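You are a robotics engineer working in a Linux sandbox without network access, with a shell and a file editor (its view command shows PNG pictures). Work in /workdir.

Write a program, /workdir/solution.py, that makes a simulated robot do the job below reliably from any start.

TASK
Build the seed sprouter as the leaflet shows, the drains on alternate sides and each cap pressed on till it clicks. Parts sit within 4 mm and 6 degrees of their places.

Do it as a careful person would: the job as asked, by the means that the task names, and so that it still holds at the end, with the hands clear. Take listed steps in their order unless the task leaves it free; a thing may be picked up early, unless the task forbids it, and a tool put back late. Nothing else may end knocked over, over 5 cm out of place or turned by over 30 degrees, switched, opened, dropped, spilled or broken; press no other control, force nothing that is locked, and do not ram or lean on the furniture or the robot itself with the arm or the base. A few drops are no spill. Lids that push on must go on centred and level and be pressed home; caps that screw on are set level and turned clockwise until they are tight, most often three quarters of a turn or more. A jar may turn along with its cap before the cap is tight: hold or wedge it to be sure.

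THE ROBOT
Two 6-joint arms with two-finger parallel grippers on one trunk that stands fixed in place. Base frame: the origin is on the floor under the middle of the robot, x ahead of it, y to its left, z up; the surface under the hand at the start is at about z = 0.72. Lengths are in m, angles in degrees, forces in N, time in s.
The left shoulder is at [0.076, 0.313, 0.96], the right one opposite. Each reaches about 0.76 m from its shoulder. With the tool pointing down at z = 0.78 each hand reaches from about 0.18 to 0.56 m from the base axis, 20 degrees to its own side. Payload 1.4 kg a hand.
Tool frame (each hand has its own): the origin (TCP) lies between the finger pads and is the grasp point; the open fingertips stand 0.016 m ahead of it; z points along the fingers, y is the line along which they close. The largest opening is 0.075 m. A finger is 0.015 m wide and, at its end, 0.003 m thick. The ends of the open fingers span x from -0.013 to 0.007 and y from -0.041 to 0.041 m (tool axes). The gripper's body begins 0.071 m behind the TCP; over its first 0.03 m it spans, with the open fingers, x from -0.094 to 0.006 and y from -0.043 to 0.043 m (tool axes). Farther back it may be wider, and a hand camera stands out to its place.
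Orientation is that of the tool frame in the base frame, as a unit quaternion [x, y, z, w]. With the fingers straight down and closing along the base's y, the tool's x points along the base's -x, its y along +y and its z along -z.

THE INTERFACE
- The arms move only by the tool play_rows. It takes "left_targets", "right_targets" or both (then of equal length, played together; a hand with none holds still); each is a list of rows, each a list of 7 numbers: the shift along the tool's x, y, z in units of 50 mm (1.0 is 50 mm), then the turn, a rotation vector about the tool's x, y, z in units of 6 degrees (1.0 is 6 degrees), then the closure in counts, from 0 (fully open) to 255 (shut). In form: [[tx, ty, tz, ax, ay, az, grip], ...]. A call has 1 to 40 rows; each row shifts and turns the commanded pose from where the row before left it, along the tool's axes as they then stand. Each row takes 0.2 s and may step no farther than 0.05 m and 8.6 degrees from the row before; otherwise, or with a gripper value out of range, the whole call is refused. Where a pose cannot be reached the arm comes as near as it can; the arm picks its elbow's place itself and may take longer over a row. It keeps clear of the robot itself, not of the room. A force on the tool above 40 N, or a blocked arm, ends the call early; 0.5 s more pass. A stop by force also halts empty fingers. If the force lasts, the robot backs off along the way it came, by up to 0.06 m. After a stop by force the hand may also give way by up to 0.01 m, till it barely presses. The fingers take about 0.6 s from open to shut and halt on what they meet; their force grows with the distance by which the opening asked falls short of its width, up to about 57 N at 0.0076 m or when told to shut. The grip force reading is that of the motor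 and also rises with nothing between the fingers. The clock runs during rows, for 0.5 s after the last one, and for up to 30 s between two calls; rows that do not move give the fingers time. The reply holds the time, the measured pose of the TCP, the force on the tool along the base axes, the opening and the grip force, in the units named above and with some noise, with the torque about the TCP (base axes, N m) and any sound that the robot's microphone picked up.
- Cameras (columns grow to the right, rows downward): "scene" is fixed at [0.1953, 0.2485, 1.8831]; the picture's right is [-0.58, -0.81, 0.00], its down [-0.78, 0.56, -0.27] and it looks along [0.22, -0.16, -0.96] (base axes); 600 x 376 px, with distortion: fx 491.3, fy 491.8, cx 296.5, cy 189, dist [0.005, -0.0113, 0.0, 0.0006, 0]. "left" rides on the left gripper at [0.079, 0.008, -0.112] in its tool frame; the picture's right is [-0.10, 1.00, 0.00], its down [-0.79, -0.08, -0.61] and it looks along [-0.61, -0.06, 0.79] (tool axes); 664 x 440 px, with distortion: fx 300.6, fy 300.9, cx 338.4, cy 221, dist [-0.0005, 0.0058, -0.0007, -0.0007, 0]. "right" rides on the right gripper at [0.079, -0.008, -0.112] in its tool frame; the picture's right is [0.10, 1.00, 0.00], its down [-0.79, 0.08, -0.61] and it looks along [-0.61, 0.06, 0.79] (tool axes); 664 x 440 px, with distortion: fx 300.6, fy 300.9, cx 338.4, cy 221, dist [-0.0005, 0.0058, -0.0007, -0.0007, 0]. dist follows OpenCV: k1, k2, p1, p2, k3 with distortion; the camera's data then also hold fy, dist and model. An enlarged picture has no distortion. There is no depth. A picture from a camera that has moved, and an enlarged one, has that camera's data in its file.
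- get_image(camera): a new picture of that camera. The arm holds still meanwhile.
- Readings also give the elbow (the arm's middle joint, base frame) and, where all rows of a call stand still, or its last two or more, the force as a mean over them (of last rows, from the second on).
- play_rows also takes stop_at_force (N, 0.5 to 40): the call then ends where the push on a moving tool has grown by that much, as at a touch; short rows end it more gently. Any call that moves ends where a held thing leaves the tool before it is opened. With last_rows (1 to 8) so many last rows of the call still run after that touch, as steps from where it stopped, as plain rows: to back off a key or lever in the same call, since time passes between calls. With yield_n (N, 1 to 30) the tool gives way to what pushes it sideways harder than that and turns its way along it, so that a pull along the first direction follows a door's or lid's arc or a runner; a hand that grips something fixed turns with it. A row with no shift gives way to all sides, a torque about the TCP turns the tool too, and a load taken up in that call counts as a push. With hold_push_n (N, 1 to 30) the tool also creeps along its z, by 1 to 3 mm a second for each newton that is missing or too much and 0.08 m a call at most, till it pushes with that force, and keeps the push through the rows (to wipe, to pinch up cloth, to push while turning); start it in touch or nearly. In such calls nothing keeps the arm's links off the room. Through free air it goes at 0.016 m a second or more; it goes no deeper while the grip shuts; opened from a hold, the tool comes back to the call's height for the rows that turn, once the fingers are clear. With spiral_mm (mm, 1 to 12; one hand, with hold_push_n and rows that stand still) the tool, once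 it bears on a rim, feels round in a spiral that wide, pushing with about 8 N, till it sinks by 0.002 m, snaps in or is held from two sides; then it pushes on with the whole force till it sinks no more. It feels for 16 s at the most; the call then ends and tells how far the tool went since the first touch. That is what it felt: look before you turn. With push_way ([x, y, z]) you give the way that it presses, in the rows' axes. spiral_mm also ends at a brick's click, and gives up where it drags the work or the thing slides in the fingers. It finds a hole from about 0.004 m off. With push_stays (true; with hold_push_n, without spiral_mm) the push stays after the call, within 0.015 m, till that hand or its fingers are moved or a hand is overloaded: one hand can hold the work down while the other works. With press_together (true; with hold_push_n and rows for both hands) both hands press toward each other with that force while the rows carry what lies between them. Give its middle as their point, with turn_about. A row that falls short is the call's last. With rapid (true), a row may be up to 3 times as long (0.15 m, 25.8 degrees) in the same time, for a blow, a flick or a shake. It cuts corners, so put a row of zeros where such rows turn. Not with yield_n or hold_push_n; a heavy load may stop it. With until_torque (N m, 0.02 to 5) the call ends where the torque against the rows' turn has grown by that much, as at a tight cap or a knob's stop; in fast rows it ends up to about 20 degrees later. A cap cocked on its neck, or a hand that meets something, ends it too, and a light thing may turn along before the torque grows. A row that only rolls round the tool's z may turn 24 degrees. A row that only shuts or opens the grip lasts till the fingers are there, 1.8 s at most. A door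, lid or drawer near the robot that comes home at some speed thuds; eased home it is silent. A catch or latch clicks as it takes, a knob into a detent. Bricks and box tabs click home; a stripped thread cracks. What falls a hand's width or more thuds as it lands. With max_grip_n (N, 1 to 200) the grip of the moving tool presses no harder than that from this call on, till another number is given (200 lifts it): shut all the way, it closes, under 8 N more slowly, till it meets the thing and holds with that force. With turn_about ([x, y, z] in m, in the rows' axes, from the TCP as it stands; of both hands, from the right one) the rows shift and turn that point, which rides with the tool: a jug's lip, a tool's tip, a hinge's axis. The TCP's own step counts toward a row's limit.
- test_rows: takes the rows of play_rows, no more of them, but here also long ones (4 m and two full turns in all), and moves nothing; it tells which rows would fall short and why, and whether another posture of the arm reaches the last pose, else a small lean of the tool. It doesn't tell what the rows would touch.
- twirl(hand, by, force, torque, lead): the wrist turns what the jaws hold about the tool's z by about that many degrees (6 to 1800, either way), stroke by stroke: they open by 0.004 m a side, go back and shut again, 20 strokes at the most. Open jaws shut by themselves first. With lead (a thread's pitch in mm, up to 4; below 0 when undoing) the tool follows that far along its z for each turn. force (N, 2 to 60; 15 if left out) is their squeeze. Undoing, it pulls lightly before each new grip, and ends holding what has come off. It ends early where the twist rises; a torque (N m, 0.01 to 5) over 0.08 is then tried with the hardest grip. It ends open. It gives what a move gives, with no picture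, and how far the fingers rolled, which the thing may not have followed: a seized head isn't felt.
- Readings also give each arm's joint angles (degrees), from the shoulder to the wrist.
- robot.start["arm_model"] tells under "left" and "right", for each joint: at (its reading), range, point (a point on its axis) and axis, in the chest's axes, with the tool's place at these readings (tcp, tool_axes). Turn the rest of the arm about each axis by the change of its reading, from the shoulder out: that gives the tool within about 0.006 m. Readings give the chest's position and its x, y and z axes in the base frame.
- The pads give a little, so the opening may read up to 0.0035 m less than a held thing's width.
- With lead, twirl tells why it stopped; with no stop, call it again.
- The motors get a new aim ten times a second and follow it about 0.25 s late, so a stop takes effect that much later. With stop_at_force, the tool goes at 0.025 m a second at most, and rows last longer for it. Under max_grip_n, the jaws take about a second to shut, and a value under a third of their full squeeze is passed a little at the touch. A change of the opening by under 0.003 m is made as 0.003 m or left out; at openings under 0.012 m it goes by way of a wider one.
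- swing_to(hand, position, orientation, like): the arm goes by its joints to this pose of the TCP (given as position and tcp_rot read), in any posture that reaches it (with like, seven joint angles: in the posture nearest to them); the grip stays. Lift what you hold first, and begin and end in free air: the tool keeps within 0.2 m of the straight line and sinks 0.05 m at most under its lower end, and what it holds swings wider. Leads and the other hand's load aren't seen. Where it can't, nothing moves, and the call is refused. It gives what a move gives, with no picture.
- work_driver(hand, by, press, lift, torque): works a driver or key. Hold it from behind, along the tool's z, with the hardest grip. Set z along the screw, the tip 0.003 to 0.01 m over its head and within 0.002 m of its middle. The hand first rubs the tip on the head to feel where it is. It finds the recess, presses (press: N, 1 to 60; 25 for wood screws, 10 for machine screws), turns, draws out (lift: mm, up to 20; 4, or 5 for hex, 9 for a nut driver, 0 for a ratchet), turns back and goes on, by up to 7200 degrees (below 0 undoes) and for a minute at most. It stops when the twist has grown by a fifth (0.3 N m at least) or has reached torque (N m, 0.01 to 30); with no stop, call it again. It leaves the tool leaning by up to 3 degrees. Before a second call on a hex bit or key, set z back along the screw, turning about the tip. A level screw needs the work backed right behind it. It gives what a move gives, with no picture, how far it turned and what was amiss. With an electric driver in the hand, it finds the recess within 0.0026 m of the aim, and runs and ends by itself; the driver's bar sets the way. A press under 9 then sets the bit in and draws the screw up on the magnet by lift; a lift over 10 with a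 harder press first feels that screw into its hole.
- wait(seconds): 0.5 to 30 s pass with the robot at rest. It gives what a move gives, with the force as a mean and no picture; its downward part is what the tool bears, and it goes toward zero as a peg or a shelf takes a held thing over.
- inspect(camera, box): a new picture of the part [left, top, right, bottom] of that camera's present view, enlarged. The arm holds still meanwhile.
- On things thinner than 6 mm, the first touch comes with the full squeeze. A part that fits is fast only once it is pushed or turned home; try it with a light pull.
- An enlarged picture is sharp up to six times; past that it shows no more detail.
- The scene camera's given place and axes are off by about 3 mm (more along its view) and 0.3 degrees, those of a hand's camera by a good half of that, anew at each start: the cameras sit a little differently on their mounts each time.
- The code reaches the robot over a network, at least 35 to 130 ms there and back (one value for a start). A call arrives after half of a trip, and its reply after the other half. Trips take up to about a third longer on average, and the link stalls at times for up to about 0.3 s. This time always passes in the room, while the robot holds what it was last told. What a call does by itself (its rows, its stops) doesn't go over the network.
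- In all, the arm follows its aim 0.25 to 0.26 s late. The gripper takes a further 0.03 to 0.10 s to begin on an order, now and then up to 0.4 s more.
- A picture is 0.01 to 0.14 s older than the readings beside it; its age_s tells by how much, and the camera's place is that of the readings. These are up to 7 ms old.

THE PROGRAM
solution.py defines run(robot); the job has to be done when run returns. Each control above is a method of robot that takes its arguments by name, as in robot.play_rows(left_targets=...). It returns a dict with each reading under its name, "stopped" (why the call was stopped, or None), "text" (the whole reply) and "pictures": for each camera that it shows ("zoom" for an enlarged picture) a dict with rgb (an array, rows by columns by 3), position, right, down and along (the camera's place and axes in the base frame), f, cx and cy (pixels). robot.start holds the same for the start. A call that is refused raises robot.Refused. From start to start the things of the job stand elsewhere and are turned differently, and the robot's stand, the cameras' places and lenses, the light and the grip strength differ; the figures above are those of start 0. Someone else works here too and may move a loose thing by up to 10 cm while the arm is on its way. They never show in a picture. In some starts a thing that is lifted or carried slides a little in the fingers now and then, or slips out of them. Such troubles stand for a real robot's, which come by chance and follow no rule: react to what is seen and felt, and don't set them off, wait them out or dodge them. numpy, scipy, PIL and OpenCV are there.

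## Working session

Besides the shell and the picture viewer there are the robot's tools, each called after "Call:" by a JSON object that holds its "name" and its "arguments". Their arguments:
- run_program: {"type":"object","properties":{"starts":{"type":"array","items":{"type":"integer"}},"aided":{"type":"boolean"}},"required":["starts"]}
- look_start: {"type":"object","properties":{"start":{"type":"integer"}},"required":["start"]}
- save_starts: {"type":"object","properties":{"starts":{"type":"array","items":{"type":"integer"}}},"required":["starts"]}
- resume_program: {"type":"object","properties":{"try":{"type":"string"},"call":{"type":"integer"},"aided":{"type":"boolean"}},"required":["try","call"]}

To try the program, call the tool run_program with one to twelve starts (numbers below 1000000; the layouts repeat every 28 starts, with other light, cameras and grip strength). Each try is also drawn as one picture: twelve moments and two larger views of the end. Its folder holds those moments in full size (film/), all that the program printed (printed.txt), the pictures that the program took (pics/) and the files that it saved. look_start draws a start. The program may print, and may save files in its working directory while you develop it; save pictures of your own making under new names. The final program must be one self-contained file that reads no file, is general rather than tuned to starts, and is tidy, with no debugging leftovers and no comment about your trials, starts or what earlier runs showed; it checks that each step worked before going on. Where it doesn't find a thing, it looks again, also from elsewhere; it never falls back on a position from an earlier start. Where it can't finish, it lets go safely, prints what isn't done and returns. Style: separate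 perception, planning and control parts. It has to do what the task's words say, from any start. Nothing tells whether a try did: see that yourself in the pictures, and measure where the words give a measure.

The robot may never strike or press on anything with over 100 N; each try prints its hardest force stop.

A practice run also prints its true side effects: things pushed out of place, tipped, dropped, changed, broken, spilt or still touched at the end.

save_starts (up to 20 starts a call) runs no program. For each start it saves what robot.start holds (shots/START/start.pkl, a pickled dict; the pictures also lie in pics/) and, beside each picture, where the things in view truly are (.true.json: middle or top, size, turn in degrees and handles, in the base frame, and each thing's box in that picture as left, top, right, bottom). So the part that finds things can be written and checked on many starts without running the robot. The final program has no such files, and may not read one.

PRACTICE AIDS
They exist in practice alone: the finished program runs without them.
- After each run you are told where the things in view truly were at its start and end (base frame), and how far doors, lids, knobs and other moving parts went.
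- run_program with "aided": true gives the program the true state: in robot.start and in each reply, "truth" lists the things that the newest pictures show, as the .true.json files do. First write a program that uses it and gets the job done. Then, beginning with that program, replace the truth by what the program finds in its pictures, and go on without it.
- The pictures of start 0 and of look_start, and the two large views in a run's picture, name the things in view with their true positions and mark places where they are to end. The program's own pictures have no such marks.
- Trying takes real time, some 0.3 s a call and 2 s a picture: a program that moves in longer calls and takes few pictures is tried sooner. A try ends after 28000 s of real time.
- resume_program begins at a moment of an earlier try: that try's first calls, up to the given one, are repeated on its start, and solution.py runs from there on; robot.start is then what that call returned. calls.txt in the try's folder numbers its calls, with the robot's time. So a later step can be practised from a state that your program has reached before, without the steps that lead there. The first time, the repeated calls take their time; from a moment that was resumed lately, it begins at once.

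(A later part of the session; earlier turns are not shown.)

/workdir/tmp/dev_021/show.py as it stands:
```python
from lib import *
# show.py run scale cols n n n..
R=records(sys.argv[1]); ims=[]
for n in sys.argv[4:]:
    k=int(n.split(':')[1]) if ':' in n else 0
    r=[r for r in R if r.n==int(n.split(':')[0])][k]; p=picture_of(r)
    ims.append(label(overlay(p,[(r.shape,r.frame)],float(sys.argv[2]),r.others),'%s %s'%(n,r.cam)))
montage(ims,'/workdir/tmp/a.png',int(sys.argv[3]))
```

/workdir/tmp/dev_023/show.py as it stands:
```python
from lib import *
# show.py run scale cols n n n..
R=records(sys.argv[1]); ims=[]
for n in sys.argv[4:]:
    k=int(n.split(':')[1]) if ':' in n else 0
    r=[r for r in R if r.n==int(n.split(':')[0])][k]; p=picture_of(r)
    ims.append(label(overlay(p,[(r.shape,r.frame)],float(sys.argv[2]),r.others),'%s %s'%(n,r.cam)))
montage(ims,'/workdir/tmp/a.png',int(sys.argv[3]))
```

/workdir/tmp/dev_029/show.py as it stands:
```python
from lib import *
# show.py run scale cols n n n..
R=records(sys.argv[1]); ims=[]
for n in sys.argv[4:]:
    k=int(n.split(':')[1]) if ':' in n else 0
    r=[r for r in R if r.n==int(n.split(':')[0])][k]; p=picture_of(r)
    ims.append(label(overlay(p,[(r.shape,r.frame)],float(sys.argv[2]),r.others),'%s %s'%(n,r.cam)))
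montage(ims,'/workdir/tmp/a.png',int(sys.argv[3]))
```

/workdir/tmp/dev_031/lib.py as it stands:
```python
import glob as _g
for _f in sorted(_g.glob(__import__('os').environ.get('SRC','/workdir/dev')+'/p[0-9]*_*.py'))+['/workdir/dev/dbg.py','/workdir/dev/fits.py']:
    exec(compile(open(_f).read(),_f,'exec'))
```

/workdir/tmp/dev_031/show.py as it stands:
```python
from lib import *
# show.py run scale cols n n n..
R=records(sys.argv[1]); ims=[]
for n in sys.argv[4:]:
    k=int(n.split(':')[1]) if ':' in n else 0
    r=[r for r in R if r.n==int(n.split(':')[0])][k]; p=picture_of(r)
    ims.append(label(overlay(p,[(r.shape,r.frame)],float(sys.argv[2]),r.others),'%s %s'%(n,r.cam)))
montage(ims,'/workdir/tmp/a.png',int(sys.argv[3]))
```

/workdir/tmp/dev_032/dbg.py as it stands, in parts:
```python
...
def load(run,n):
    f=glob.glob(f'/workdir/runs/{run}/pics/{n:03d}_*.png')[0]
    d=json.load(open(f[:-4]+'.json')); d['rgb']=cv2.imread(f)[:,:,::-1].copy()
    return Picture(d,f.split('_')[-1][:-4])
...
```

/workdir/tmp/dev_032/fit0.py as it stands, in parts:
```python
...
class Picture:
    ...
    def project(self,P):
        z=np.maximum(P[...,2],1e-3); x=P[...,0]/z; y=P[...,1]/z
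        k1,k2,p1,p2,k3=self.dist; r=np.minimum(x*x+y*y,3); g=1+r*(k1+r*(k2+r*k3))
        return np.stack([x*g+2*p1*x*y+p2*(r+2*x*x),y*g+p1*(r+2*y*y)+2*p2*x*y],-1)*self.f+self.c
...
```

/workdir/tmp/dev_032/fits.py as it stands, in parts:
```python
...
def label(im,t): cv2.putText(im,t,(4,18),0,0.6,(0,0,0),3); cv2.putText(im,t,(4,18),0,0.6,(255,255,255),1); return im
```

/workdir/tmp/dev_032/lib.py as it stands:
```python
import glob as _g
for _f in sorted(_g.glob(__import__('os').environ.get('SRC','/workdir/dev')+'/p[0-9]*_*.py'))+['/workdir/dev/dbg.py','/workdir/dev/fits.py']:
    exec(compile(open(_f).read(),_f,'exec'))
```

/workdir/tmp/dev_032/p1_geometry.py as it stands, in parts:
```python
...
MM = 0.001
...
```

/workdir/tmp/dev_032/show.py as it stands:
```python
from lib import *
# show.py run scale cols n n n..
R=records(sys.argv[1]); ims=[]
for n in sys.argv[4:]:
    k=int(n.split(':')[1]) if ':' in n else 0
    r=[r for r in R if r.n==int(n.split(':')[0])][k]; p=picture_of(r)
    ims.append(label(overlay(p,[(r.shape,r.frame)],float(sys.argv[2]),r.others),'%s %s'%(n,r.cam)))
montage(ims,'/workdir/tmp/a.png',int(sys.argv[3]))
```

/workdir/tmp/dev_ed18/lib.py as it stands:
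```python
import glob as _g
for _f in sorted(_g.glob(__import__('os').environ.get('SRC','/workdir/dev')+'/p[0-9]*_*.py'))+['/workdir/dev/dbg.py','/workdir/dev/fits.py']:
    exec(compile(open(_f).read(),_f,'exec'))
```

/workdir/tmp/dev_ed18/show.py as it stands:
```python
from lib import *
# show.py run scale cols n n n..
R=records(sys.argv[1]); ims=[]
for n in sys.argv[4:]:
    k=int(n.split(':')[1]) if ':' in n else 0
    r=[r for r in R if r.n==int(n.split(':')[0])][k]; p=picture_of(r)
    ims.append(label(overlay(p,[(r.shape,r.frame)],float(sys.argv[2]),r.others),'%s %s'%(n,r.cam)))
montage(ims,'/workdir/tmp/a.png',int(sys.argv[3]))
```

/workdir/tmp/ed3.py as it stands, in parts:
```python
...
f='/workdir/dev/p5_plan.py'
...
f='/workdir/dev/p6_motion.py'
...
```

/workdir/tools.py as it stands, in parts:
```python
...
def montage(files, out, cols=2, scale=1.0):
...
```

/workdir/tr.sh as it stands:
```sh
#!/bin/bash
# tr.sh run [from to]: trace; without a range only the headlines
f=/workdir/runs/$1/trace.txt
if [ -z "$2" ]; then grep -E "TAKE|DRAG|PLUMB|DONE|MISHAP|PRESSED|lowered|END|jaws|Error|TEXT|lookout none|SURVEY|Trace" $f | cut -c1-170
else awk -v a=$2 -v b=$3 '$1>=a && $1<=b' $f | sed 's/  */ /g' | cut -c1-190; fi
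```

View /workdir/tmp/a.png

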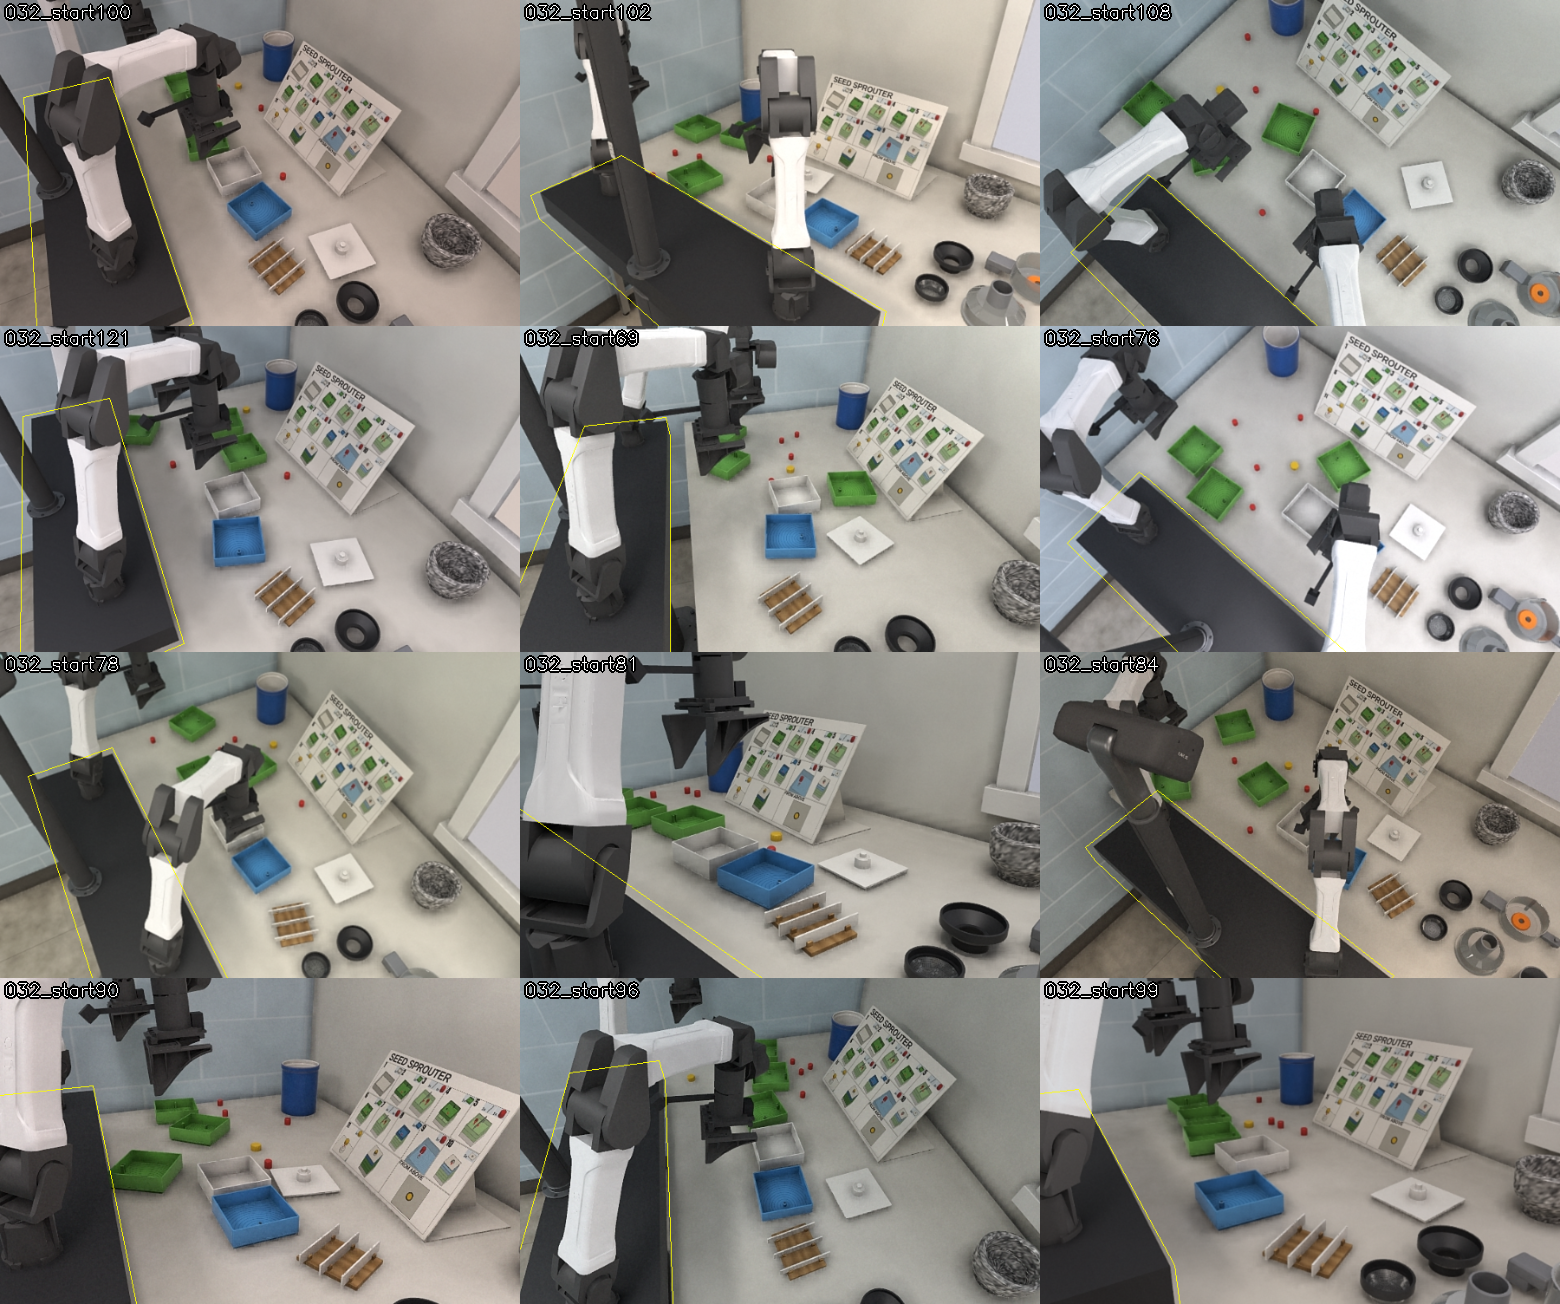

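```bash
cd /workdir/dev; ../tr.sh 032_start108 61 73 | grep -v "loosen" | cut -c1-150 | head -40; ../tr.sh 032_start108 109 121 | grep -v "loosen" | cut -c1-150; echo; ../tr.sh 030_start80 1 100 2>/dev/null | head -0; for r in 029_start80 025_start24 028_start24 027_start52; do echo $r; grep -E "DRAG|pushed 3.0|ADD siphon cap \(7|ADD siphon cap \(6" ../runs/$r/trace.txt | cut -c1-130 | head -20; done
```

```text
 61 49.0 fit s x4.3 water tray n176 m0.96 0.86 r0.77 s0.89 [-0.0 0.0 0.7|-0.1 -0.1 -0.0] sd [0.8 0.6 1.7|0.3 0.3 0.3]
 61 49.0 fit s x0.9 leaflet n90 m0.27 0.00 r0.00 s0.27 [-12.4 0.6 -0.0|-0.0 -0.0 6.9] sd [22.0 22.0 0.1|0.1 0.1 6.0]
 61 49.0 fit s x0.9 leaflet n97 m0.25 0.00 r0.00 s0.25 [-20.9 20.2 0.0|-0.0 0.0 4.5] sd [22.0 22.0 0.1|0.1 0.1 6.0]
 61 49.0 fit s x0.9 leaflet n97 m0.24 0.00 r0.00 s0.24 [-22.7 -28.4 0.0|0.0 0.0 3.1] sd [22.0 22.0 0.1|0.1 0.1 6.0]
 61 49.0 fit s x0.9 leaflet n98 m0.31 0.00 r0.00 s0.31 [-26.0 21.3 -0.0|0.0 0.0 3.6] sd [22.0 22.0 0.1|0.1 0.1 6.0]
 61 49.0 fit s x0.9 leaflet n105 m0.30 0.00 r0.00 s0.30 [-9.9 15.7 0.0|0.0 0.0 -3.2] sd [22.0 22.0 0.1|0.1 0.1 6.0]
 61 49.0 fit s x0.9 leaflet n107 m0.33 0.00 r0.00 s0.33 [-6.2 25.6 -0.0|-0.0 0.0 -3.4] sd [22.0 22.0 0.1|0.1 0.1 6.0]
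 61 49.0 fit s x0.9 leaflet n89 m0.36 0.00 r0.00 s0.36 [-29.9 -8.0 0.0|-0.0 -0.0 0.7] sd [22.0 22.0 0.1|0.1 0.1 6.0]
 61 49.0 fit s x0.9 leaflet n84 m0.27 0.00 r0.00 s0.27 [-18.5 -0.7 -0.0|-0.0 -0.0 -3.7] sd [22.0 22.0 0.1|0.1 0.1 6.0]
 61 49.0 fit s x0.9 leaflet n78 m0.34 0.00 r0.00 s0.34 [-14.2 25.6 0.0|-0.0 -0.0 -4.5] sd [22.0 22.0 0.1|0.1 0.1 6.0]
 61 49.0 fit s x0.9 leaflet n86 m0.32 0.00 r0.00 s0.32 [-5.9 -23.5 0.0|0.0 0.0 0.6] sd [22.0 22.0 0.1|0.1 0.1 6.0]
 61 49.0 fit s x0.9 leaflet n85 m0.45 0.00 r0.00 s0.45 [-19.6 -4.4 -0.0|-0.0 -0.0 -5.5] sd [22.0 22.0 0.1|0.1 0.1 6.0]
 61 49.0 fit s x0.9 leaflet n88 m0.31 0.00 r0.00 s0.31 [-11.0 -9.0 -0.0|-0.0 -0.0 -2.5] sd [22.0 22.0 0.1|0.1 0.1 6.0]
 61 49.0 fit s x0.9 leaflet n89 m0.34 0.00 r0.00 s0.34 [-8.1 0.2 -0.0|0.0 -0.0 -6.2] sd [22.0 22.0 0.1|0.1 0.1 6.0]
 61 49.0 fit s x0.9 leaflet n83 m0.32 0.00 r0.00 s0.32 [-22.2 33.4 0.0|-0.0 -0.0 1.8] sd [22.0 22.0 0.1|0.1 0.1 6.0]
 61 49.0 fit s x0.9 leaflet n75 m0.39 0.00 r0.00 s0.39 [29.0 -21.3 0.0|0.0 0.0 -6.8] sd [22.0 22.0 0.1|0.1 0.1 6.0]
 61 49.0 fit s x0.9 leaflet n90 m0.42 0.00 r0.00 s0.42 [38.8 22.5 -0.0|-0.0 0.0 -6.4] sd [22.0 22.0 0.1|0.1 0.1 6.0]
 61 49.0 fit s x0.9 leaflet n91 m0.43 0.00 r0.00 s0.43 [40.5 -20.6 0.0|-0.0 0.0 -6.6] sd [22.0 22.0 0.1|0.1 0.1 6.0]
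 61 49.0 fit s x0.9 leaflet n95 m0.47 0.00 r0.00 s0.47 [60.3 -13.5 0.0|-0.0 0.0 0.1] sd [22.0 22.0 0.1|0.1 0.1 6.0]
 61 49.0 fit s x0.9 leaflet n98 m0.51 0.00 r0.00 s0.51 [61.0 -6.9 0.0|-0.0 0.0 -0.3] sd [22.0 22.0 0.1|0.1 0.1 6.0]
 61 49.0 fit s x0.9 leaflet n98 m0.45 0.00 r0.00 s0.45 [60.8 -12.9 -0.0|-0.0 0.0 -0.1] sd [22.0 22.0 0.1|0.1 0.1 6.0]
 61 49.0 fit s x0.9 leaflet n106 m0.30 0.00 r0.00 s0.30 [-3.9 -9.4 0.0|0.0 0.0 3.9] sd [22.0 22.0 0.1|0.1 0.1 6.0]
 61 49.0 fit s x0.9 leaflet n101 m0.33 0.00 r0.00 s0.33 [-27.9 10.0 0.0|-0.0 -0.0 -4.4] sd [22.0 22.0 0.1|0.1 0.1 6.0]
 61 49.0 fit s x0.9 leaflet n101 m0.34 0.00 r0.00 s0.34 [-21.0 -35.5 -0.0|-0.0 -0.0 -5.3] sd [22.0 22.0 0.1|0.1 0.1 6.0]
 61 49.0 fit s x0.9 leaflet n98 m0.35 0.00 r0.00 s0.35 [-22.3 -9.3 -0.0|-0.0 -0.0 -4.8] sd [22.0 22.0 0.1|0.1 0.1 6.0]
 61 49.0 fit s x0.9 leaflet n98 m0.37 0.00 r0.00 s0.37 [-17.7 -5.4 -0.0|-0.0 -0.0 -5.2] sd [22.0 22.0 0.1|0.1 0.1 6.0]
 61 49.0 fit s x0.9 leaflet n94 m0.31 0.00 r0.00 s0.31 [-7.6 20.4 0.0|-0.0 0.0 -1.4] sd [22.0 22.0 0.1|0.1 0.1 6.0]
 61 49.0 fit s x0.9 leaflet n89 m0.31 0.00 r0.00 s0.31 [-7.8 4.3 -0.0|-0.0 -0.0 -1.3] sd [22.0 22.0 0.1|0.1 0.1 6.0]
 61 49.0 fit s x0.9 leaflet n85 m0.31 0.00 r0.00 s0.31 [-5.7 -9.3 -0.0|0.0 -0.0 -4.4] sd [22.0 22.0 0.1|0.1 0.1 6.0]
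 61 49.0 fit s x0.9 leaflet n71 m0.41 0.00 r0.00 s0.41 [9.2 -17.5 0.0|0.0 0.0 -0.7] sd [22.0 22.0 0.1|0.1 0.1 6.0]
 61 49.0 fit s x0.9 leaflet n85 m0.50 0.00 r0.00 s0.50 [10.2 24.4 0.0|-0.0 0.0 -0.2] sd [22.0 22.0 0.1|0.1 0.1 6.0]
 61 49.0 fit s x0.9 leaflet n93 m0.51 0.00 r0.00 s0.51 [10.6 26.4 0.0|-0.0 0.0 -0.3] sd [22.0 22.0 0.1|0.1 0.1 6.0]
 61 49.0 fit s x0.9 leaflet n98 m0.52 0.00 r0.00 s0.52 [10.6 4.7 0.0|-0.0 0.0 -0.2] sd [22.0 22.0 0.1|0.1 0.1 6.0]
 61 49.0 fit s x0.9 leaflet n98 m0.51 0.00 r0.00 s0.51 [11.3 -6.7 0.0|-0.0 0.0 -0.5] sd [22.0 22.0 0.1|0.1 0.1 6.0]
 61 49.0 fit s x0.9 leaflet n96 m0.50 0.00 r0.00 s0.50 [19.9 -14.6 -0.0|0.0 -0.0 -0.5] sd [22.0 22.0 0.1|0.1 0.1 6.0]
 61 49.0 fit s x0.9 leaflet n98 m0.39 0.00 r0.00 s0.39 [12.2 -12.5 -0.0|0.0 -0.0 -0.7] sd [22.0 22.0 0.1|0.1 0.1 6.0]
 61 49.0 fit s x0.9 leaflet n101 m0.41 0.00 r0.00 s0.41 [26.7 -10.1 -0.0|-0.0 0.0 -7.1] sd [22.0 22.0 0.1|0.1 0.1 6.0]
 61 49.0 fit s x0.9 leaflet n106 m0.34 0.00 r0.00 s0.34 [13.5 -1.3 -0.0|0.0 -0.0 -0.9] sd [22.0 22.0 0.1|0.1 0.1 6.0]
 61 49.0 fit s x0.9 leaflet n101 m0.46 0.00 r0.00 s0.46 [40.6 30.5 -0.0|-0.0 0.0 -6.0] sd [22.0 22.0 0.1|0.1 0.1 6.0]
 61 49.0 fit s x0.9 leaflet n101 m0.45 0.00 r0.00 s0.45 [23.1 -7.7 0.0|0.0 0.0 -5.1] sd [22.0 22.0 0.1|0.1 0.1 6.0]
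 109 110.1 fit l x1.7 seed tray n160 m0.91 0.75 r0.84 s0.86 [0.4 -0.5 1.0|-0.0 -0.1 0.0] sd [1.4 1.5 1.4|0.5 0.5 0.5]
 109 110.1 fit l x1.7 seed tray n160 m0.91 0.75 r0.85 s0.85 [0.4 -0.5 1.1|-0.0 -0.1 -0.0] sd [3.2 3.2 3.2|2.9 2.9 2.9]
 109 110.1 DONE seed tray rel [0.3 -0.6 0.1|0.1 -0.1 0.0] at (472,99,39.1 y-90.1 t0.1)
 109 110.1 tick seed tray
 109 110.1 DRAG siphon cap (718,601,0.0 y0.0 t0.0) left lean 66 cost 7.4 to (648,601,0.0 y0.0 t0.0)
 110 115.2 play r 17 d=379.8 g255 (291.8 -342.1 271.3) F [1.7, -0.2, 1.6] o=0.0 
 111 116.2 play l 2 d=0.0 g255 (471.0 165.7 118.4) F [3.5, -1.3, -0.2] o=0.0 
 112 122.2 play l 26 d=525.8 g255 (721.0 594.5 86.8) F [-6.0, -4.3, 2.8] o=0.0 
 113 122.2 fit l x5.0 siphon cap n86 m0.87 0.00 r0.00 s0.87 [1.3 -0.2 -0.3|-0.3 -0.3 0.0] sd [3.1 3.2 2.3|0.6 0.6 0.7]
 113 122.2 fit l x5.0 siphon cap n86 m0.87 0.00 r0.00 s0.87 [1.3 -0.2 -0.3|-0.3 -0.3 0.0] sd [5.3 5.3 2.3|0.7 0.7 0.7]
 114 124.5 play l 8 d=44.5 g255 (724.9 596.7 42.4) F [-6.3, -3.5, 2.2] o=0.0 
 115 124.5 fit l x4.6 siphon cap n86 m0.92 0.00 r0.00 s0.92 [0.6 0.4 -0.4|0.0 -0.2 0.0] sd [1.5 1.7 1.6|0.6 0.6 0.7]
 115 124.5 vague siphon cap 1.0
 116 126.4 play l 6 d=19.5 g255 (723.7 596.5 23.7) F [-2.2, -1.1, 2.1] o=0.0 
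 117 126.4 fit l x4.5 siphon cap n74 m0.93 0.00 r0.00 s0.93 [0.7 -0.3 -0.3|0.1 0.1 0.0] sd [1.1 1.3 1.1|0.6 0.6 0.7]
 117 126.4 inch [ -0. -0. -10.1] lag 0.0
 118 127.5 play l 2 d=10.1 g255 (723.8 595.6 14.7) F [-3.9, -2.5, 2.3] o=0.0 
 119 128.9 play l 4 d=19.3 g255 (724.3 596.0 13.1) F [0.1, -0.7, 4.2] o=0.0 
 119 128.9 pushed 3.0 F [ 0.1 -0.7 4.2] drift [0.5 0.4 -1.6|-0.2 -0.4 0.1]
 120 131.5 play l 10 d=77.7 g255 (639.5 591.7 -2.6) F [3.2, 1.7, -2.9] o=0.0 
 120 131.5 pushed 3.0 F [ 3.2 1.7 -2.9] drift [-6.2 -4.3 -17.3|-1.4 2.5 0.5]
 121 133.9 play l 9 d=68.8 g255 (638.3 590.3 62.9) F [2.8, 1.1, -2.5] o=0.0 
 121 133.9 FORGET siphon cap (719,601,-0.0 y0.0 t0.0)

029_start80
  19   13.4 ADD siphon cap (717,596,0.0 y-0.0 t0.0) 
  29   21.7 ADD siphon cap (652,239,0.0 y0.0 t0.0) 
  62   45.1 DRAG siphon cap (716,597,-0.0 y-0.0 t0.0) left lean 66 cost 6.3 to (671,597,-0.0 y-0.0 t0.0)
  72   59.3   pushed 3.0 F [5.5 0.9 1. ] drift [-0.3 0.2 -0.9|0.3 -0.3 -0.1]
  73   61.2   pushed 3.0 F [-1.2 -2.2  6.1] drift [7.2 -2.4 11.7|2.1 -2.9 -1.7]
  76   64.2 ADD siphon cap (681,597,0.0 y0.0 t0.0) 
 153  149.4 DRAG siphon cap (681,596,0.0 y0.0 t0.0) left lean 54 cost 3.6 to (640,577,0.0 y0.0 t0.0)
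 162  164.8   pushed 3.0 F [-2.  -0.7  3.2] drift [-0.2 -1.2 -1.5|0.1 -0.1 0.0]
 163  166.8   pushed 3.0 F [4.1 1.8 0.9] drift [-0.0 1.2 -1.2|0.6 -0.1 0.3]
 166  169.4 ADD siphon cap (637,578,0.0 y0.0 t0.0) 
 451  497.7 ADD siphon cap (666,330,0.0 y0.0 t0.0) 
025_start24
  18   13.8 ADD siphon cap (716,599,0.0 y0.0 t0.0) err [ 2 -1  0] true t0
  28   22.9 ADD siphon cap (650,242,0.0 y0.0 t0.0) err [-1 -1  0] true t0
028_start24
  19   12.9 ADD siphon cap (716,600,0.0 y0.0 t0.0) err [2 0 0] true t0
  29   20.6 ADD siphon cap (650,242,0.0 y0.0 t0.0) err [-1 -1  0] true t0
  62   43.1 DRAG siphon cap (716,599,-0.0 y0.0 t0.0) left lean 66 cost 0.0 to (680,582,-0.0 y0.0 t0.0)
  72   57.1   pushed 3.0 F [-2.2  0.5  4.8] drift [0.5 -1.3 -1.9|0.2 0.1 -0.2]
  73   58.9   pushed 3.0 F [-1.7 -0.6  2.8] drift [3.5 -0.1 5.6|1.5 -1.7 -0.7]
  76   61.7 ADD siphon cap (686,584,0.0 y0.0 t0.0) err [ 1 -1  0] true t0
  76   61.7 DRAG siphon cap (686,583,0.0 y0.0 t0.0) left lean 62 cost 0.0 to (650,567,0.0 y0.0 t0.0)
  85   76.5   pushed 3.0 F [-0.4 -0.4  2.4] drift [-0.2 0.0 -0.9|0.1 -0.0 0.2]
  86   78.3   pushed 3.0 F [3.5 1.4 1.1] drift [1.7 1.4 -0.9|0.0 -0.2 0.4]
  89   80.8 ADD siphon cap (658,571,0.0 y-0.0 t0.0) err [1 0 0] true t0
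  89   80.8 DRAG siphon cap (658,571,0.0 y-0.0 t0.0) left lean 58 cost 2.4 to (619,564,0.0 y-0.0 t0.0)
 101   99.5   pushed 3.0 F [-4.3 -2.3  4.3] drift [-0.3 0.7 -1.5|0.1 0.2 -0.2]
 102  101.3   pushed 3.0 F [ 4.3  1.  -1.1] drift [6.6 -0.3 -1.3|0.5 -0.5 -0.2]
 105  103.8 ADD siphon cap (629,563,0.0 y0.0 t0.0) err [ 2 -1  0] true t0
 105  103.8 DRAG siphon cap (629,562,0.0 y0.0 t0.0) left lean 58 cost 0.1 to (593,546,0.0 y0.0 t0.0)
 115  120.8   pushed 3.0 F [-2.6 -2.1  4.2] drift [0.3 1.2 -1.1|-0.3 0.0 0.3]
 116  122.5   pushed 3.0 F [3.6 1.5 0. ] drift [2.5 0.8 -0.6|-0.3 -0.4 0.5]
 119  125.1 DRAG siphon cap (594,543,0.0 y0.0 t0.0) left lean 66 cost 6.3 to (571,510,0.0 y0.0 t0.0)
 128  134.7   pushed 3.0 F [-2.8 -1.4  7.7] drift [-1.8 0.7 -2.9|0.6 0.9 -0.0]
 129  136.7   pushed 3.0 F [-0.6  0.5  0.2] drift [-6.7 -1.4 -12.3|-0.1 2.2 -0.9]
027_start52
  23   15.0 ADD siphon cap (718,598,0.0 y0.0 t0.0) 
  33   24.2 ADD siphon cap (653,241,0.0 y0.0 t0.0) 
  66   49.2 DRAG siphon cap (718,598,-0.0 y0.0 t0.0) left lean 66 cost 5.0 to (677,579,-0.0 y0.0 t0.0)
  76   63.8   pushed 3.0 F [3.7 1.5 1.4] drift [-1.6 -0.2 -0.9|0.1 -0.1 0.0]
  77   65.7   pushed 3.0 F [ 3.4  1.7 -3. ] drift [-8.8 -2.7 -17.9|-1.6 3.4 -0.1]
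  80   67.9 ADD siphon cap (712,594,9.8 y-155.8 t89.5) 
```

```bash
cd /workdir/dev; ../tr.sh 032_start108 62 73 | grep -v "loosen" | cut -c1-150 ; ../tr.sh 029_start80 63 76 | grep -v "loosen" | cut -c1-150; python3 show.py 032_start108 0.6 3 64:0 66:0 68:0 113:0 115:0 117:0; cat x_drag.py
```

```text
 62 60.0 play l 23 d=539.9 g255 (717.2 597.1 89.8) F [-1.4, -0.9, 2.0] o=0.0 
 63 60.0 fit l x4.5 siphon cap n86 m0.87 0.00 r0.00 s0.87 [-0.3 2.2 1.5|0.2 -0.4 -0.0] sd [5.1 5.3 4.2|0.8 0.7 0.8]
 63 60.0 fit l x4.5 siphon cap n86 m0.87 0.00 r0.00 s0.87 [-0.3 2.2 1.5|0.2 -0.4 -0.0] sd [6.6 6.8 4.2|0.8 0.7 0.8]
 64 62.3 play l 8 d=47.0 g255 (718.6 598.9 41.5) F [0.8, -0.9, 1.2] o=0.0 
 65 62.3 fit l x4.5 siphon cap n86 m0.91 0.00 r0.00 s0.91 [0.1 -0.0 -0.3|0.1 -0.3 0.0] sd [1.5 1.7 1.7|0.6 0.6 0.8]
 65 62.3 vague siphon cap 1.0
 66 64.0 play l 5 d=18.1 g255 (717.5 598.5 23.4) F [-4.4, -3.1, 1.7] o=0.0 
 67 64.0 fit l x4.4 siphon cap n83 m0.90 0.00 r0.00 s0.90 [0.4 -0.1 -0.3|0.1 -0.2 0.0] sd [1.1 1.3 1.1|0.6 0.6 0.8]
 67 64.0 inch [-0. -0. -9.8] lag 0.0
 68 65.1 play l 2 d=9.8 g255 (717.0 599.3 15.1) F [-5.9, -3.5, 3.5] o=0.0 
 69 66.5 play l 4 d=19.0 g255 (716.4 598.4 13.6) F [1.7, 1.0, 3.7] o=0.0 
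 69 66.5 pushed 3.0 F [1.7 1. 3.7] drift [-0.6 -0.9 -1.5|-0.2 -0.3 -0.1]
 70 68.5 play l 7 d=49.3 g255 (665.4 573.4 -2.6) F [4.4, 2.1, -2.9] o=0.0 
 70 68.5 pushed 3.0 F [ 4.4 2.1 -2.9] drift [-7.0 -4.9 -17.7|-1.7 2.8 -0.1]
 71 70.7 play l 8 d=69.0 g255 (665.9 573.4 65.7) F [4.7, 1.5, -1.1] o=0.0 
 71 70.7 FORGET siphon cap (714,598,-0.0 y-0.0 t0.0)
 73 70.7 fit l x5.9 siphon cap n86 m0.90 0.00 r0.00 s0.90 [-0.1 0.2 0.6|-0.0 -0.1 0.0] sd [4.6 4.8 2.3|0.6 0.6 3.0]
 73 70.7 ADD siphon cap (717,600,0.0 y0.0 t0.0) 
 73 70.7 TAKE seed tray (543,266,-0.0 y-73.6 t0.0) left lean 10 cost 1.2 
 63 50.8 play l 21 d=468.6 g255 (723.8 586.9 84.7) F [-0.2, -0.5, 0.7] o=0.0 
 64 50.8 fit l x4.9 siphon cap n87 m0.88 0.00 r0.00 s0.88 [3.1 8.4 3.0|0.8 -0.4 0.0] sd [5.0 5.0 4.3|0.7 0.7 0.8]
 64 50.8 fit l x4.9 siphon cap n87 m0.56 0.00 r0.00 s0.56 [4.8 8.2 3.0|0.6 -0.2 -0.0] sd [6.6 6.6 4.3|0.7 0.7 0.8]
 65 52.9 play l 7 d=7.5 g255 (725.8 594.9 85.9) F [-5.4, -2.1, 1.3] o=0.0 
 66 52.9 fit l x5.6 siphon cap n86 m0.90 0.00 r0.00 s0.90 [0.6 -1.2 -0.5|-0.1 0.0 0.0] sd [1.5 0.9 1.6|0.6 0.6 0.8]
 67 55.2 play l 8 d=46.2 g255 (723.9 594.5 38.2) F [-5.0, -0.1, 1.6] o=0.0 
 68 55.2 fit l x4.9 siphon cap n86 m0.94 0.00 r0.00 s0.94 [1.1 -0.5 -0.5|0.0 -0.1 -0.0] sd [1.6 1.3 1.6|0.6 0.6 0.8]
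 68 55.2 vague siphon cap 1.0
 69 56.9 play l 5 d=17.6 g255 (725.5 594.2 22.7) F [-2.2, -1.6, 2.0] o=0.0 
 70 56.9 fit l x4.6 siphon cap n86 m0.94 0.00 r0.00 s0.94 [1.2 -0.0 -0.8|-0.1 -0.1 -0.0] sd [1.4 1.0 1.3|0.5 0.6 0.8]
 70 56.9 inch [ -0. -0. -11.8] lag 0.0
 71 57.9 play l 2 d=11.8 g255 (727.7 594.5 13.7) F [1.4, 1.3, 1.9] o=0.0 
 72 59.3 play l 4 d=17.1 g255 (727.4 594.7 12.8) F [5.5, 0.9, 1.0] o=0.0 
 72 59.3 pushed 3.0 F [5.5 0.9 1. ] drift [-0.3 0.2 -0.9|0.3 -0.3 -0.1]
 73 61.2 play l 7 d=50.5 g255 (684.5 590.9 25.4) F [-1.2, -2.2, 6.1] o=0.0 
 73 61.2 pushed 3.0 F [-1.2 -2.2 6.1] drift [7.2 -2.4 11.7|2.1 -2.9 -1.7]
 74 64.2 play l 12 d=100.6 g255 (683.8 590.6 91.4) F [1.8, 1.0, -1.4] o=0.0 
 74 64.2 FORGET siphon cap (717,598,-0.0 y-0.0 t0.0)
 76 64.2 fit l x6.0 siphon cap n86 m0.89 0.00 r0.00 s0.89 [0.2 0.1 1.0|0.1 -0.1 0.0] sd [4.5 4.0 2.3|0.6 0.6 3.0]
 76 64.2 ADD siphon cap (681,597,0.0 y0.0 t0.0) 
 76 64.2 TAKE seed tray (544,265,-0.0 y-73.7 t0.0) left lean 10 cost 1.1 
_VARS=[(66,90,11),(62,90,11),(58,110,4),(58,90,11),(66,100,10),(58,90,4),(62,100,9),(70,90,12)]
def _plan(P,p,lean,roll,beyond):
    w=P.world; bodies=w.bodies(without=[p]); outline=apply(p.frame,p.shape.points); best=None
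    for hand,aside,yaw,sign in itertools.product(HANDS,(0,-25,25),(0,-15,15,-30,30),(1,-1)):
        bearing=math.atan2(*(p.frame[:3,3]-ARMS[hand].base)[1::-1])+yaw*DEG; way=-rot_z(bearing+aside*DEG)[:,0]; d=40*MM
        room=gaps(outline+np.linspace(0.2,1.1,10)[:,None,None]*d*way,bodies,table=False).min()
        tool=tips_at(p.frame[:3,3]+(p.shape.size[2]-(beyond>5)*MM)*UP-(beyond*MM+(p.shape.size[0]-19*MM)/2)*way,bearing,lean,sign*roll)
        if room<4*MM or ARMS[hand].slack(w.joints_for(hand,tool))<-2*DEG: continue
        cost=max(P.risk(hand,shifted(tool,s*d*way+6*MM*UP),PICK_HEIGHTS,0.0,bodies) for s in (0,.5,1))+abs(aside)/10+abs(yaw)/10
        if cost<12 and (not best or cost<best.cost): best=Carry(cost,hand,inverse(p.frame)@tool,table_seat(shifted(p.frame,d*way)))
    return best
def _xrun(self):
    w,m,H,P=self.world,self.motion,self.handler,self.planner
    self.scout.survey()
    far=lambda p:-min(length((p.frame[:3,3]-ARMS[h].base)[:2]) for h in HANDS)
    k=0
    for n in range(8):
        lean,roll,beyond=_VARS[n]
        for p in sorted(w.loose(),key=far):
            c=p.shape is SIPHON_CAP and not toppled(p.frame) and _plan(P,p,lean,roll,beyond)
            if c: break
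        else: log('VARIANT none',_VARS[n]); continue
        try:
            H.drag(p,c); self.scout.search(); q=w.parts[-1]
            log('VARIANT',_VARS[n],where(p.frame),'moved %.0f tilt %.0f'%(length((q.frame-p.frame)[:2,3])/MM,tilt_of(q.frame)/DEG),'J',np.round(w.joints_for(c.hand,p.frame@c.grasp)/DEG),q.shape.name,[s.name for s in self.scout.missing])
        except Mishap as e:
            self.recover(); self.scout.search()
Job.run=_xrunTraceback (most recent call last):
  File "/workdir/dev/show.py", line 6, in <module>
    r=[r for r in R if r.n==int(n.split(':')[0])][k]; p=picture_of(r)
      ~~~~~~~~~~~~~~~~~~~~~~~~~~~~~~~~~~~~~~~~~~~^^^
IndexError: list index out of range
```

View /workdir/tmp/a.png

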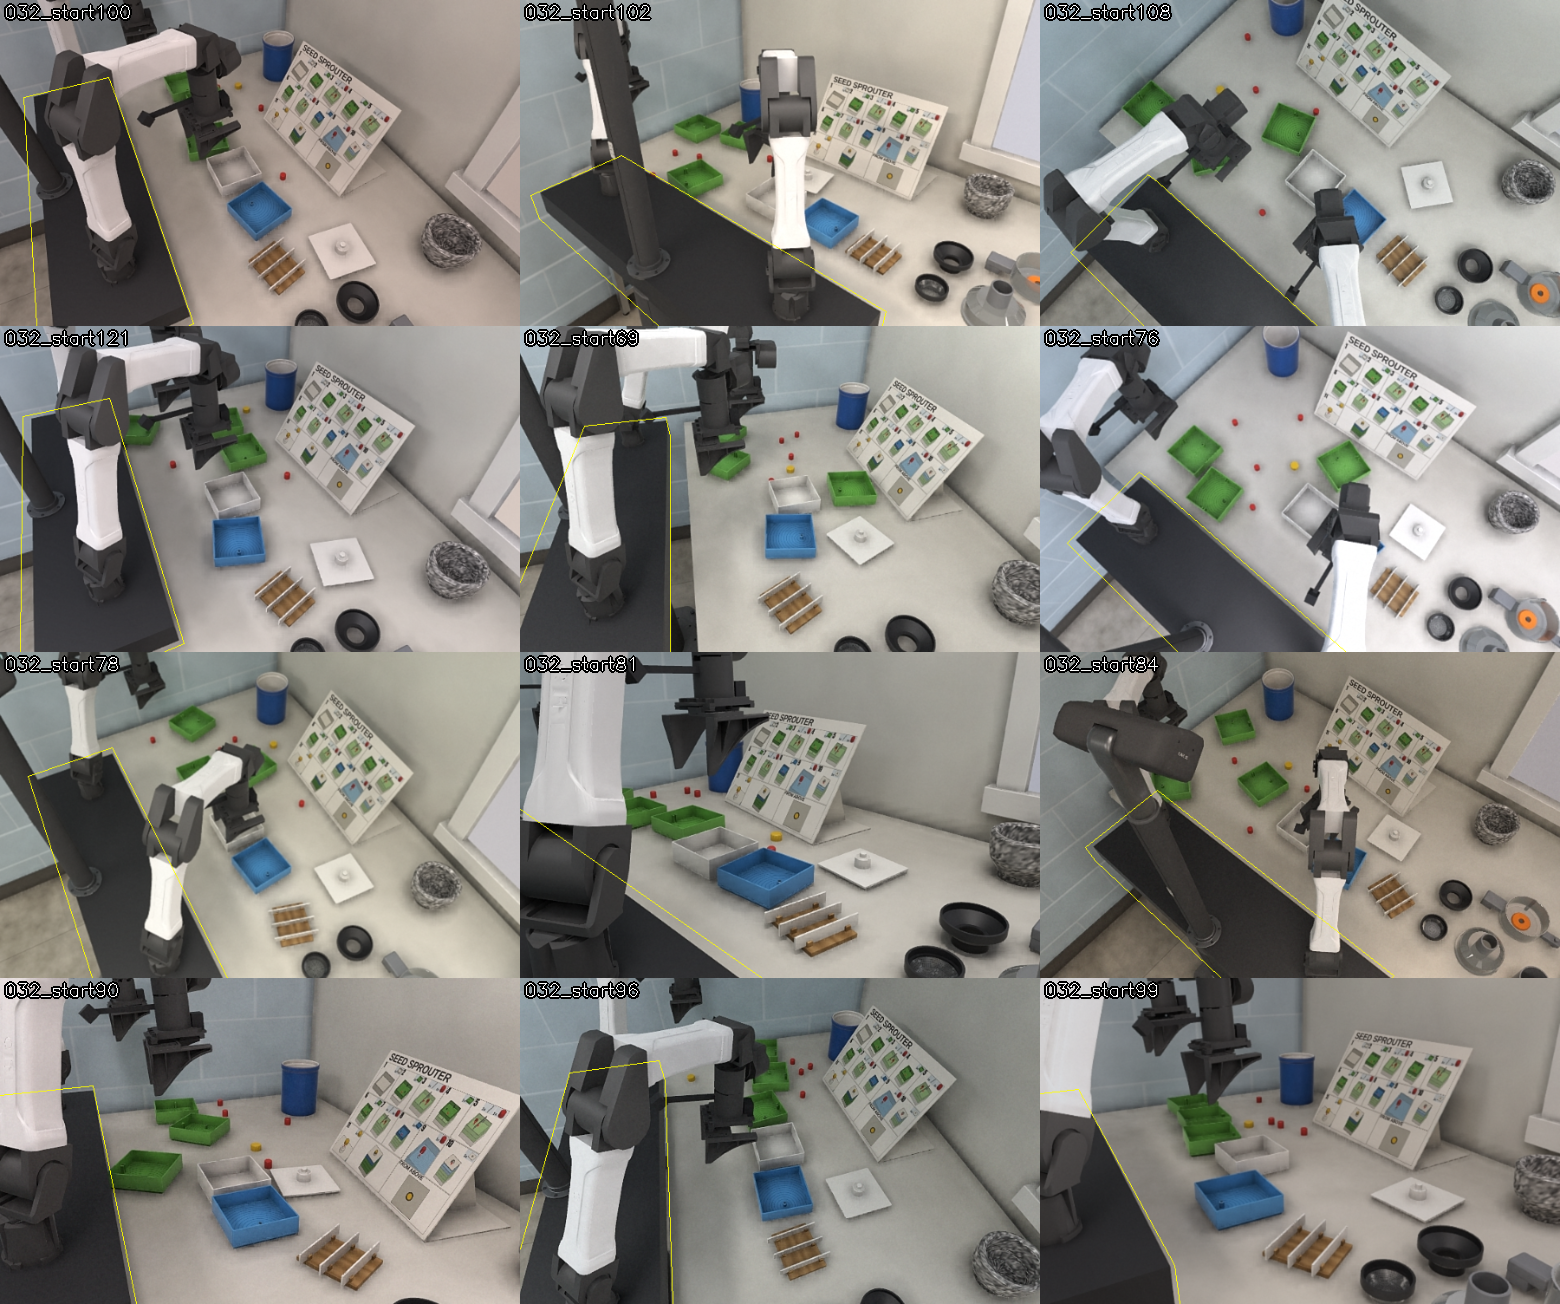

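```bash
cd /workdir/dev; python3 show.py 029_start80 0.6 3 70:0 && cp ../tmp/a.png ../tmp/b.png; python3 show.py 032_start108 0.6 3 65:0 67:0 117:0 && python3 -c "
import cv2,numpy as np
a=cv2.imread('../tmp/a.png');b=cv2.imread('../tmp/b.png');print(a.shape,b.shape)
w=max(a.shape[1],b.shape[1]);f=lambda i:np.pad(i,((0,0),(0,w-i.shape[1]),(0,0)))
cv2.imwrite('../tmp/a.png',np.vstack([f(a),f(b)]))"; grep VARIANT ../runs/028_*/trace.txt | cut -c9-170
```

```text
(265, 1194, 3) (265, 1194, 3)
028_start15/trace.txt:  80   63.9 VARIANT (66, 90, 11) (730,544,-0.0 y-0.0 t0.0) moved 917 tilt 0 J [15. 89. 29. -1. -6. 90.] divider holder []
028_start15/trace.txt:  93   79.5 VARIANT (62, 90, 11) (690,532,0.0 y0.0 t0.0) moved 42 tilt 0 J [ 11.  82.  40.   2. -23.  80.] siphon cap []
028_start15/trace.txt: 107   93.9 VARIANT (58, 110, 4) (690,173,0.0 y-0.0 t0.0) moved 37 tilt 0 J [-16.  70.  67. -11.  -5. 109.] siphon cap []
028_start15/trace.txt: 121  109.5 VARIANT (58, 90, 11) (656,509,-0.0 y-0.0 t0.0) moved 42 tilt 0 J [  7.  79.  40.  14. -36.  66.] siphon cap []
028_start15/trace.txt: 138  124.1 VARIANT (66, 100, 10) (663,259,-0.0 y0.0 t0.0) moved 34 tilt 0 J [-18.  75.  60. -10. -40.  80.] siphon cap []
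028_start15/trace.txt: 154  144.3 VARIANT (58, 90, 4) (653,179,0.0 y0.0 t0.0) moved 31 tilt 0 J [ -7.  63.  79. -17.   3. -86.] siphon cap []
028_start15/trace.txt: 154  144.3 VARIANT none (62, 100, 9)
028_start15/trace.txt: 154  144.3 VARIANT none (70, 90, 12)
028_start24/trace.txt:  76   61.7 VARIANT (66, 90, 11) (716,600,-0.0 y0.0 t0.0) moved 34 tilt 0 J [20. 92. 22.  3. -4. 89.] siphon cap []
028_start24/trace.txt:  89   80.8 VARIANT (62, 90, 11) (686,583,0.0 y0.0 t0.0) moved 30 tilt 0 J [ 29.  80.  45.  -3.   4. -87.] siphon cap []
028_start24/trace.txt: 105  103.8 VARIANT (58, 110, 4) (658,570,0.0 y-0.0 t0.0) moved 30 tilt 0 J [ 25.  70.  65.  -9.  13. 119.] siphon cap []
028_start24/trace.txt: 119  125.1 VARIANT (58, 90, 11) (629,562,-0.0 y0.0 t0.0) moved 40 tilt 0 J [ 30.  67.  70. -12.   5. -87.] siphon cap []
028_start24/trace.txt: 132  139.0 VARIANT (66, 100, 10) (596,544,-0.0 y0.0 t0.0) moved 14 tilt 88 J [  18.   66.   86.  -29.  -32. -116.] siphon cap []
028_start24/trace.txt: 147  153.7 VARIANT (58, 90, 4) (586,444,0.0 y-0.0 t0.0) moved 37 tilt 0 J [ 22.  56.  99. -29.   6. -86.] siphon cap []
028_start24/trace.txt: 162  167.0 VARIANT (62, 100, 9) (550,435,-0.0 y0.0 t0.0) moved 36 tilt 0 J [ 31.  60.  93. -23.  40. -74.] siphon cap []
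028_start24/trace.txt: 180  181.9 VARIANT (70, 90, 12) (513,443,0.0 y0.0 t0.0) moved 38 tilt 0 J [ 35.  62. 102. -43.  44. -69.] siphon cap []
028_start8/trace.txt:  78   64.9 VARIANT (66, 90, 11) (765,287,0.0 y-0.0 t0.0) moved 45 tilt 0 J [-5. 84. 41. -8. -2. 84.] siphon cap []
028_start8/trace.txt:  91   78.0 VARIANT (62, 90, 11) (720,293,0.0 y0.0 t0.0) moved 41 tilt 0 J [ -5.  73.  61. -14.  -2.  84.] siphon cap []
```

View /workdir/tmp/a.png

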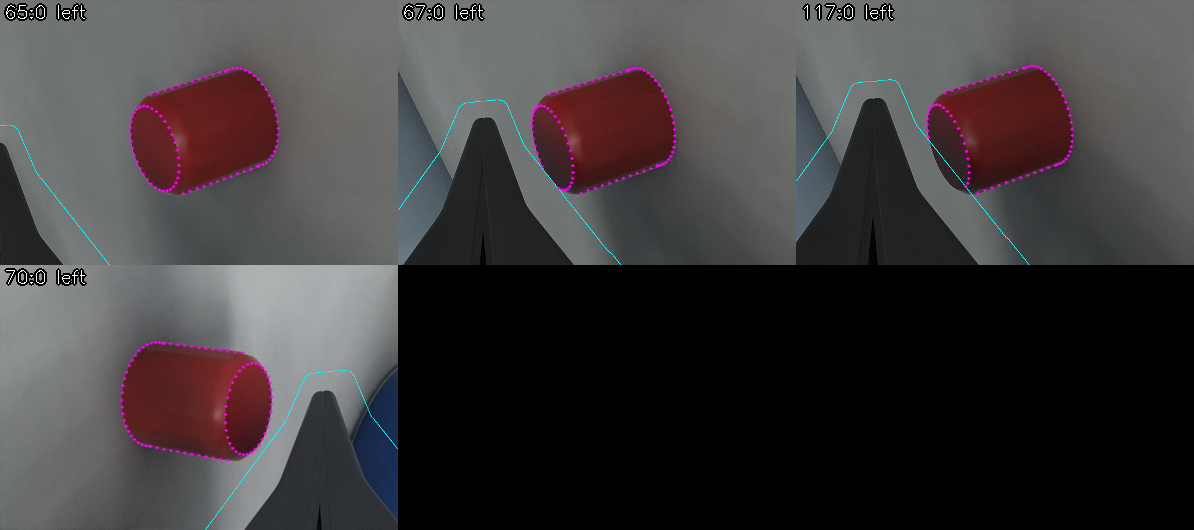

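```bash
cd /workdir/dev; cat sub.py; cat > m4.py <<'EOF'
from lib import *
ims=[]
for run in sys.argv[1:]:
    f=f'/workdir/runs/{run}/pics/000_scene.png'
    d=json.load(open(f[:-4]+'.json')); d['rgb']=cv2.imread(f)[:,:,::-1].copy(); p=Picture(d,'scene')
    print(run,np.round(p.eye,3))
    im=cv2.imread(f)
    for b in ((-100,-440,785),(168,440,862)),((-70,-40,862),(10,40,1400)),((-70,-90,1400),(40,90,1480)):
        c=np.array(list(itertools.product(*zip(*b))))*MM
        o=cv2.convexHull(np.clip(p.project(c),-5000,5000).round().astype(np.int32)); cv2.polylines(im,[o],True,(0,255,255),1)
    ims.append(label(im,run))
montage(ims,'/workdir/tmp/a.png',2)
EOF
python3 - <<'EOF'
import json,glob
L=[]
for f in glob.glob('/workdir/runs/0[1-3]*/pics/000_scene.json'):
    d=json.load(open(f)); 
    if d['position'][0]<-0.1: L.append((f.split('/')[3],[round(x,2) for x in d['position']]))
print(sorted(L))
EOF
```

```text
def sub(f,pairs):
    s=open(f).read()
    for a,b in pairs:
        assert a in s,(f,a)
        s=s.replace(a,b)
    open(f,'w').write(s)
def between(f,a,b,new):
    s=open(f).read(); i=s.index(a); j=s.index(b,i+1) if b else len(s)
    open(f,'w').write(s[:i]+new+s[j:])
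[('017_start28', [-0.16, -1.04, 1.25]), ('018_start28', [-0.16, -1.04, 1.25]), ('027_start52', [-0.23, -0.81, 1.7]), ('030_start89', [-0.16, -0.93, 1.4]), ('032_start102', [-0.39, -0.65, 1.53]), ('032_start84', [-0.2, -0.44, 1.97])]
```

```bash
cd /workdir/dev; python3 m4.py 032_start84 032_start102 027_start52 030_start89
```

```text
032_start84 [-0.197 -0.438  1.968]
032_start102 [-0.388 -0.651  1.528]
027_start52 [-0.226 -0.807  1.701]
030_start89 [-0.163 -0.927  1.399]
```

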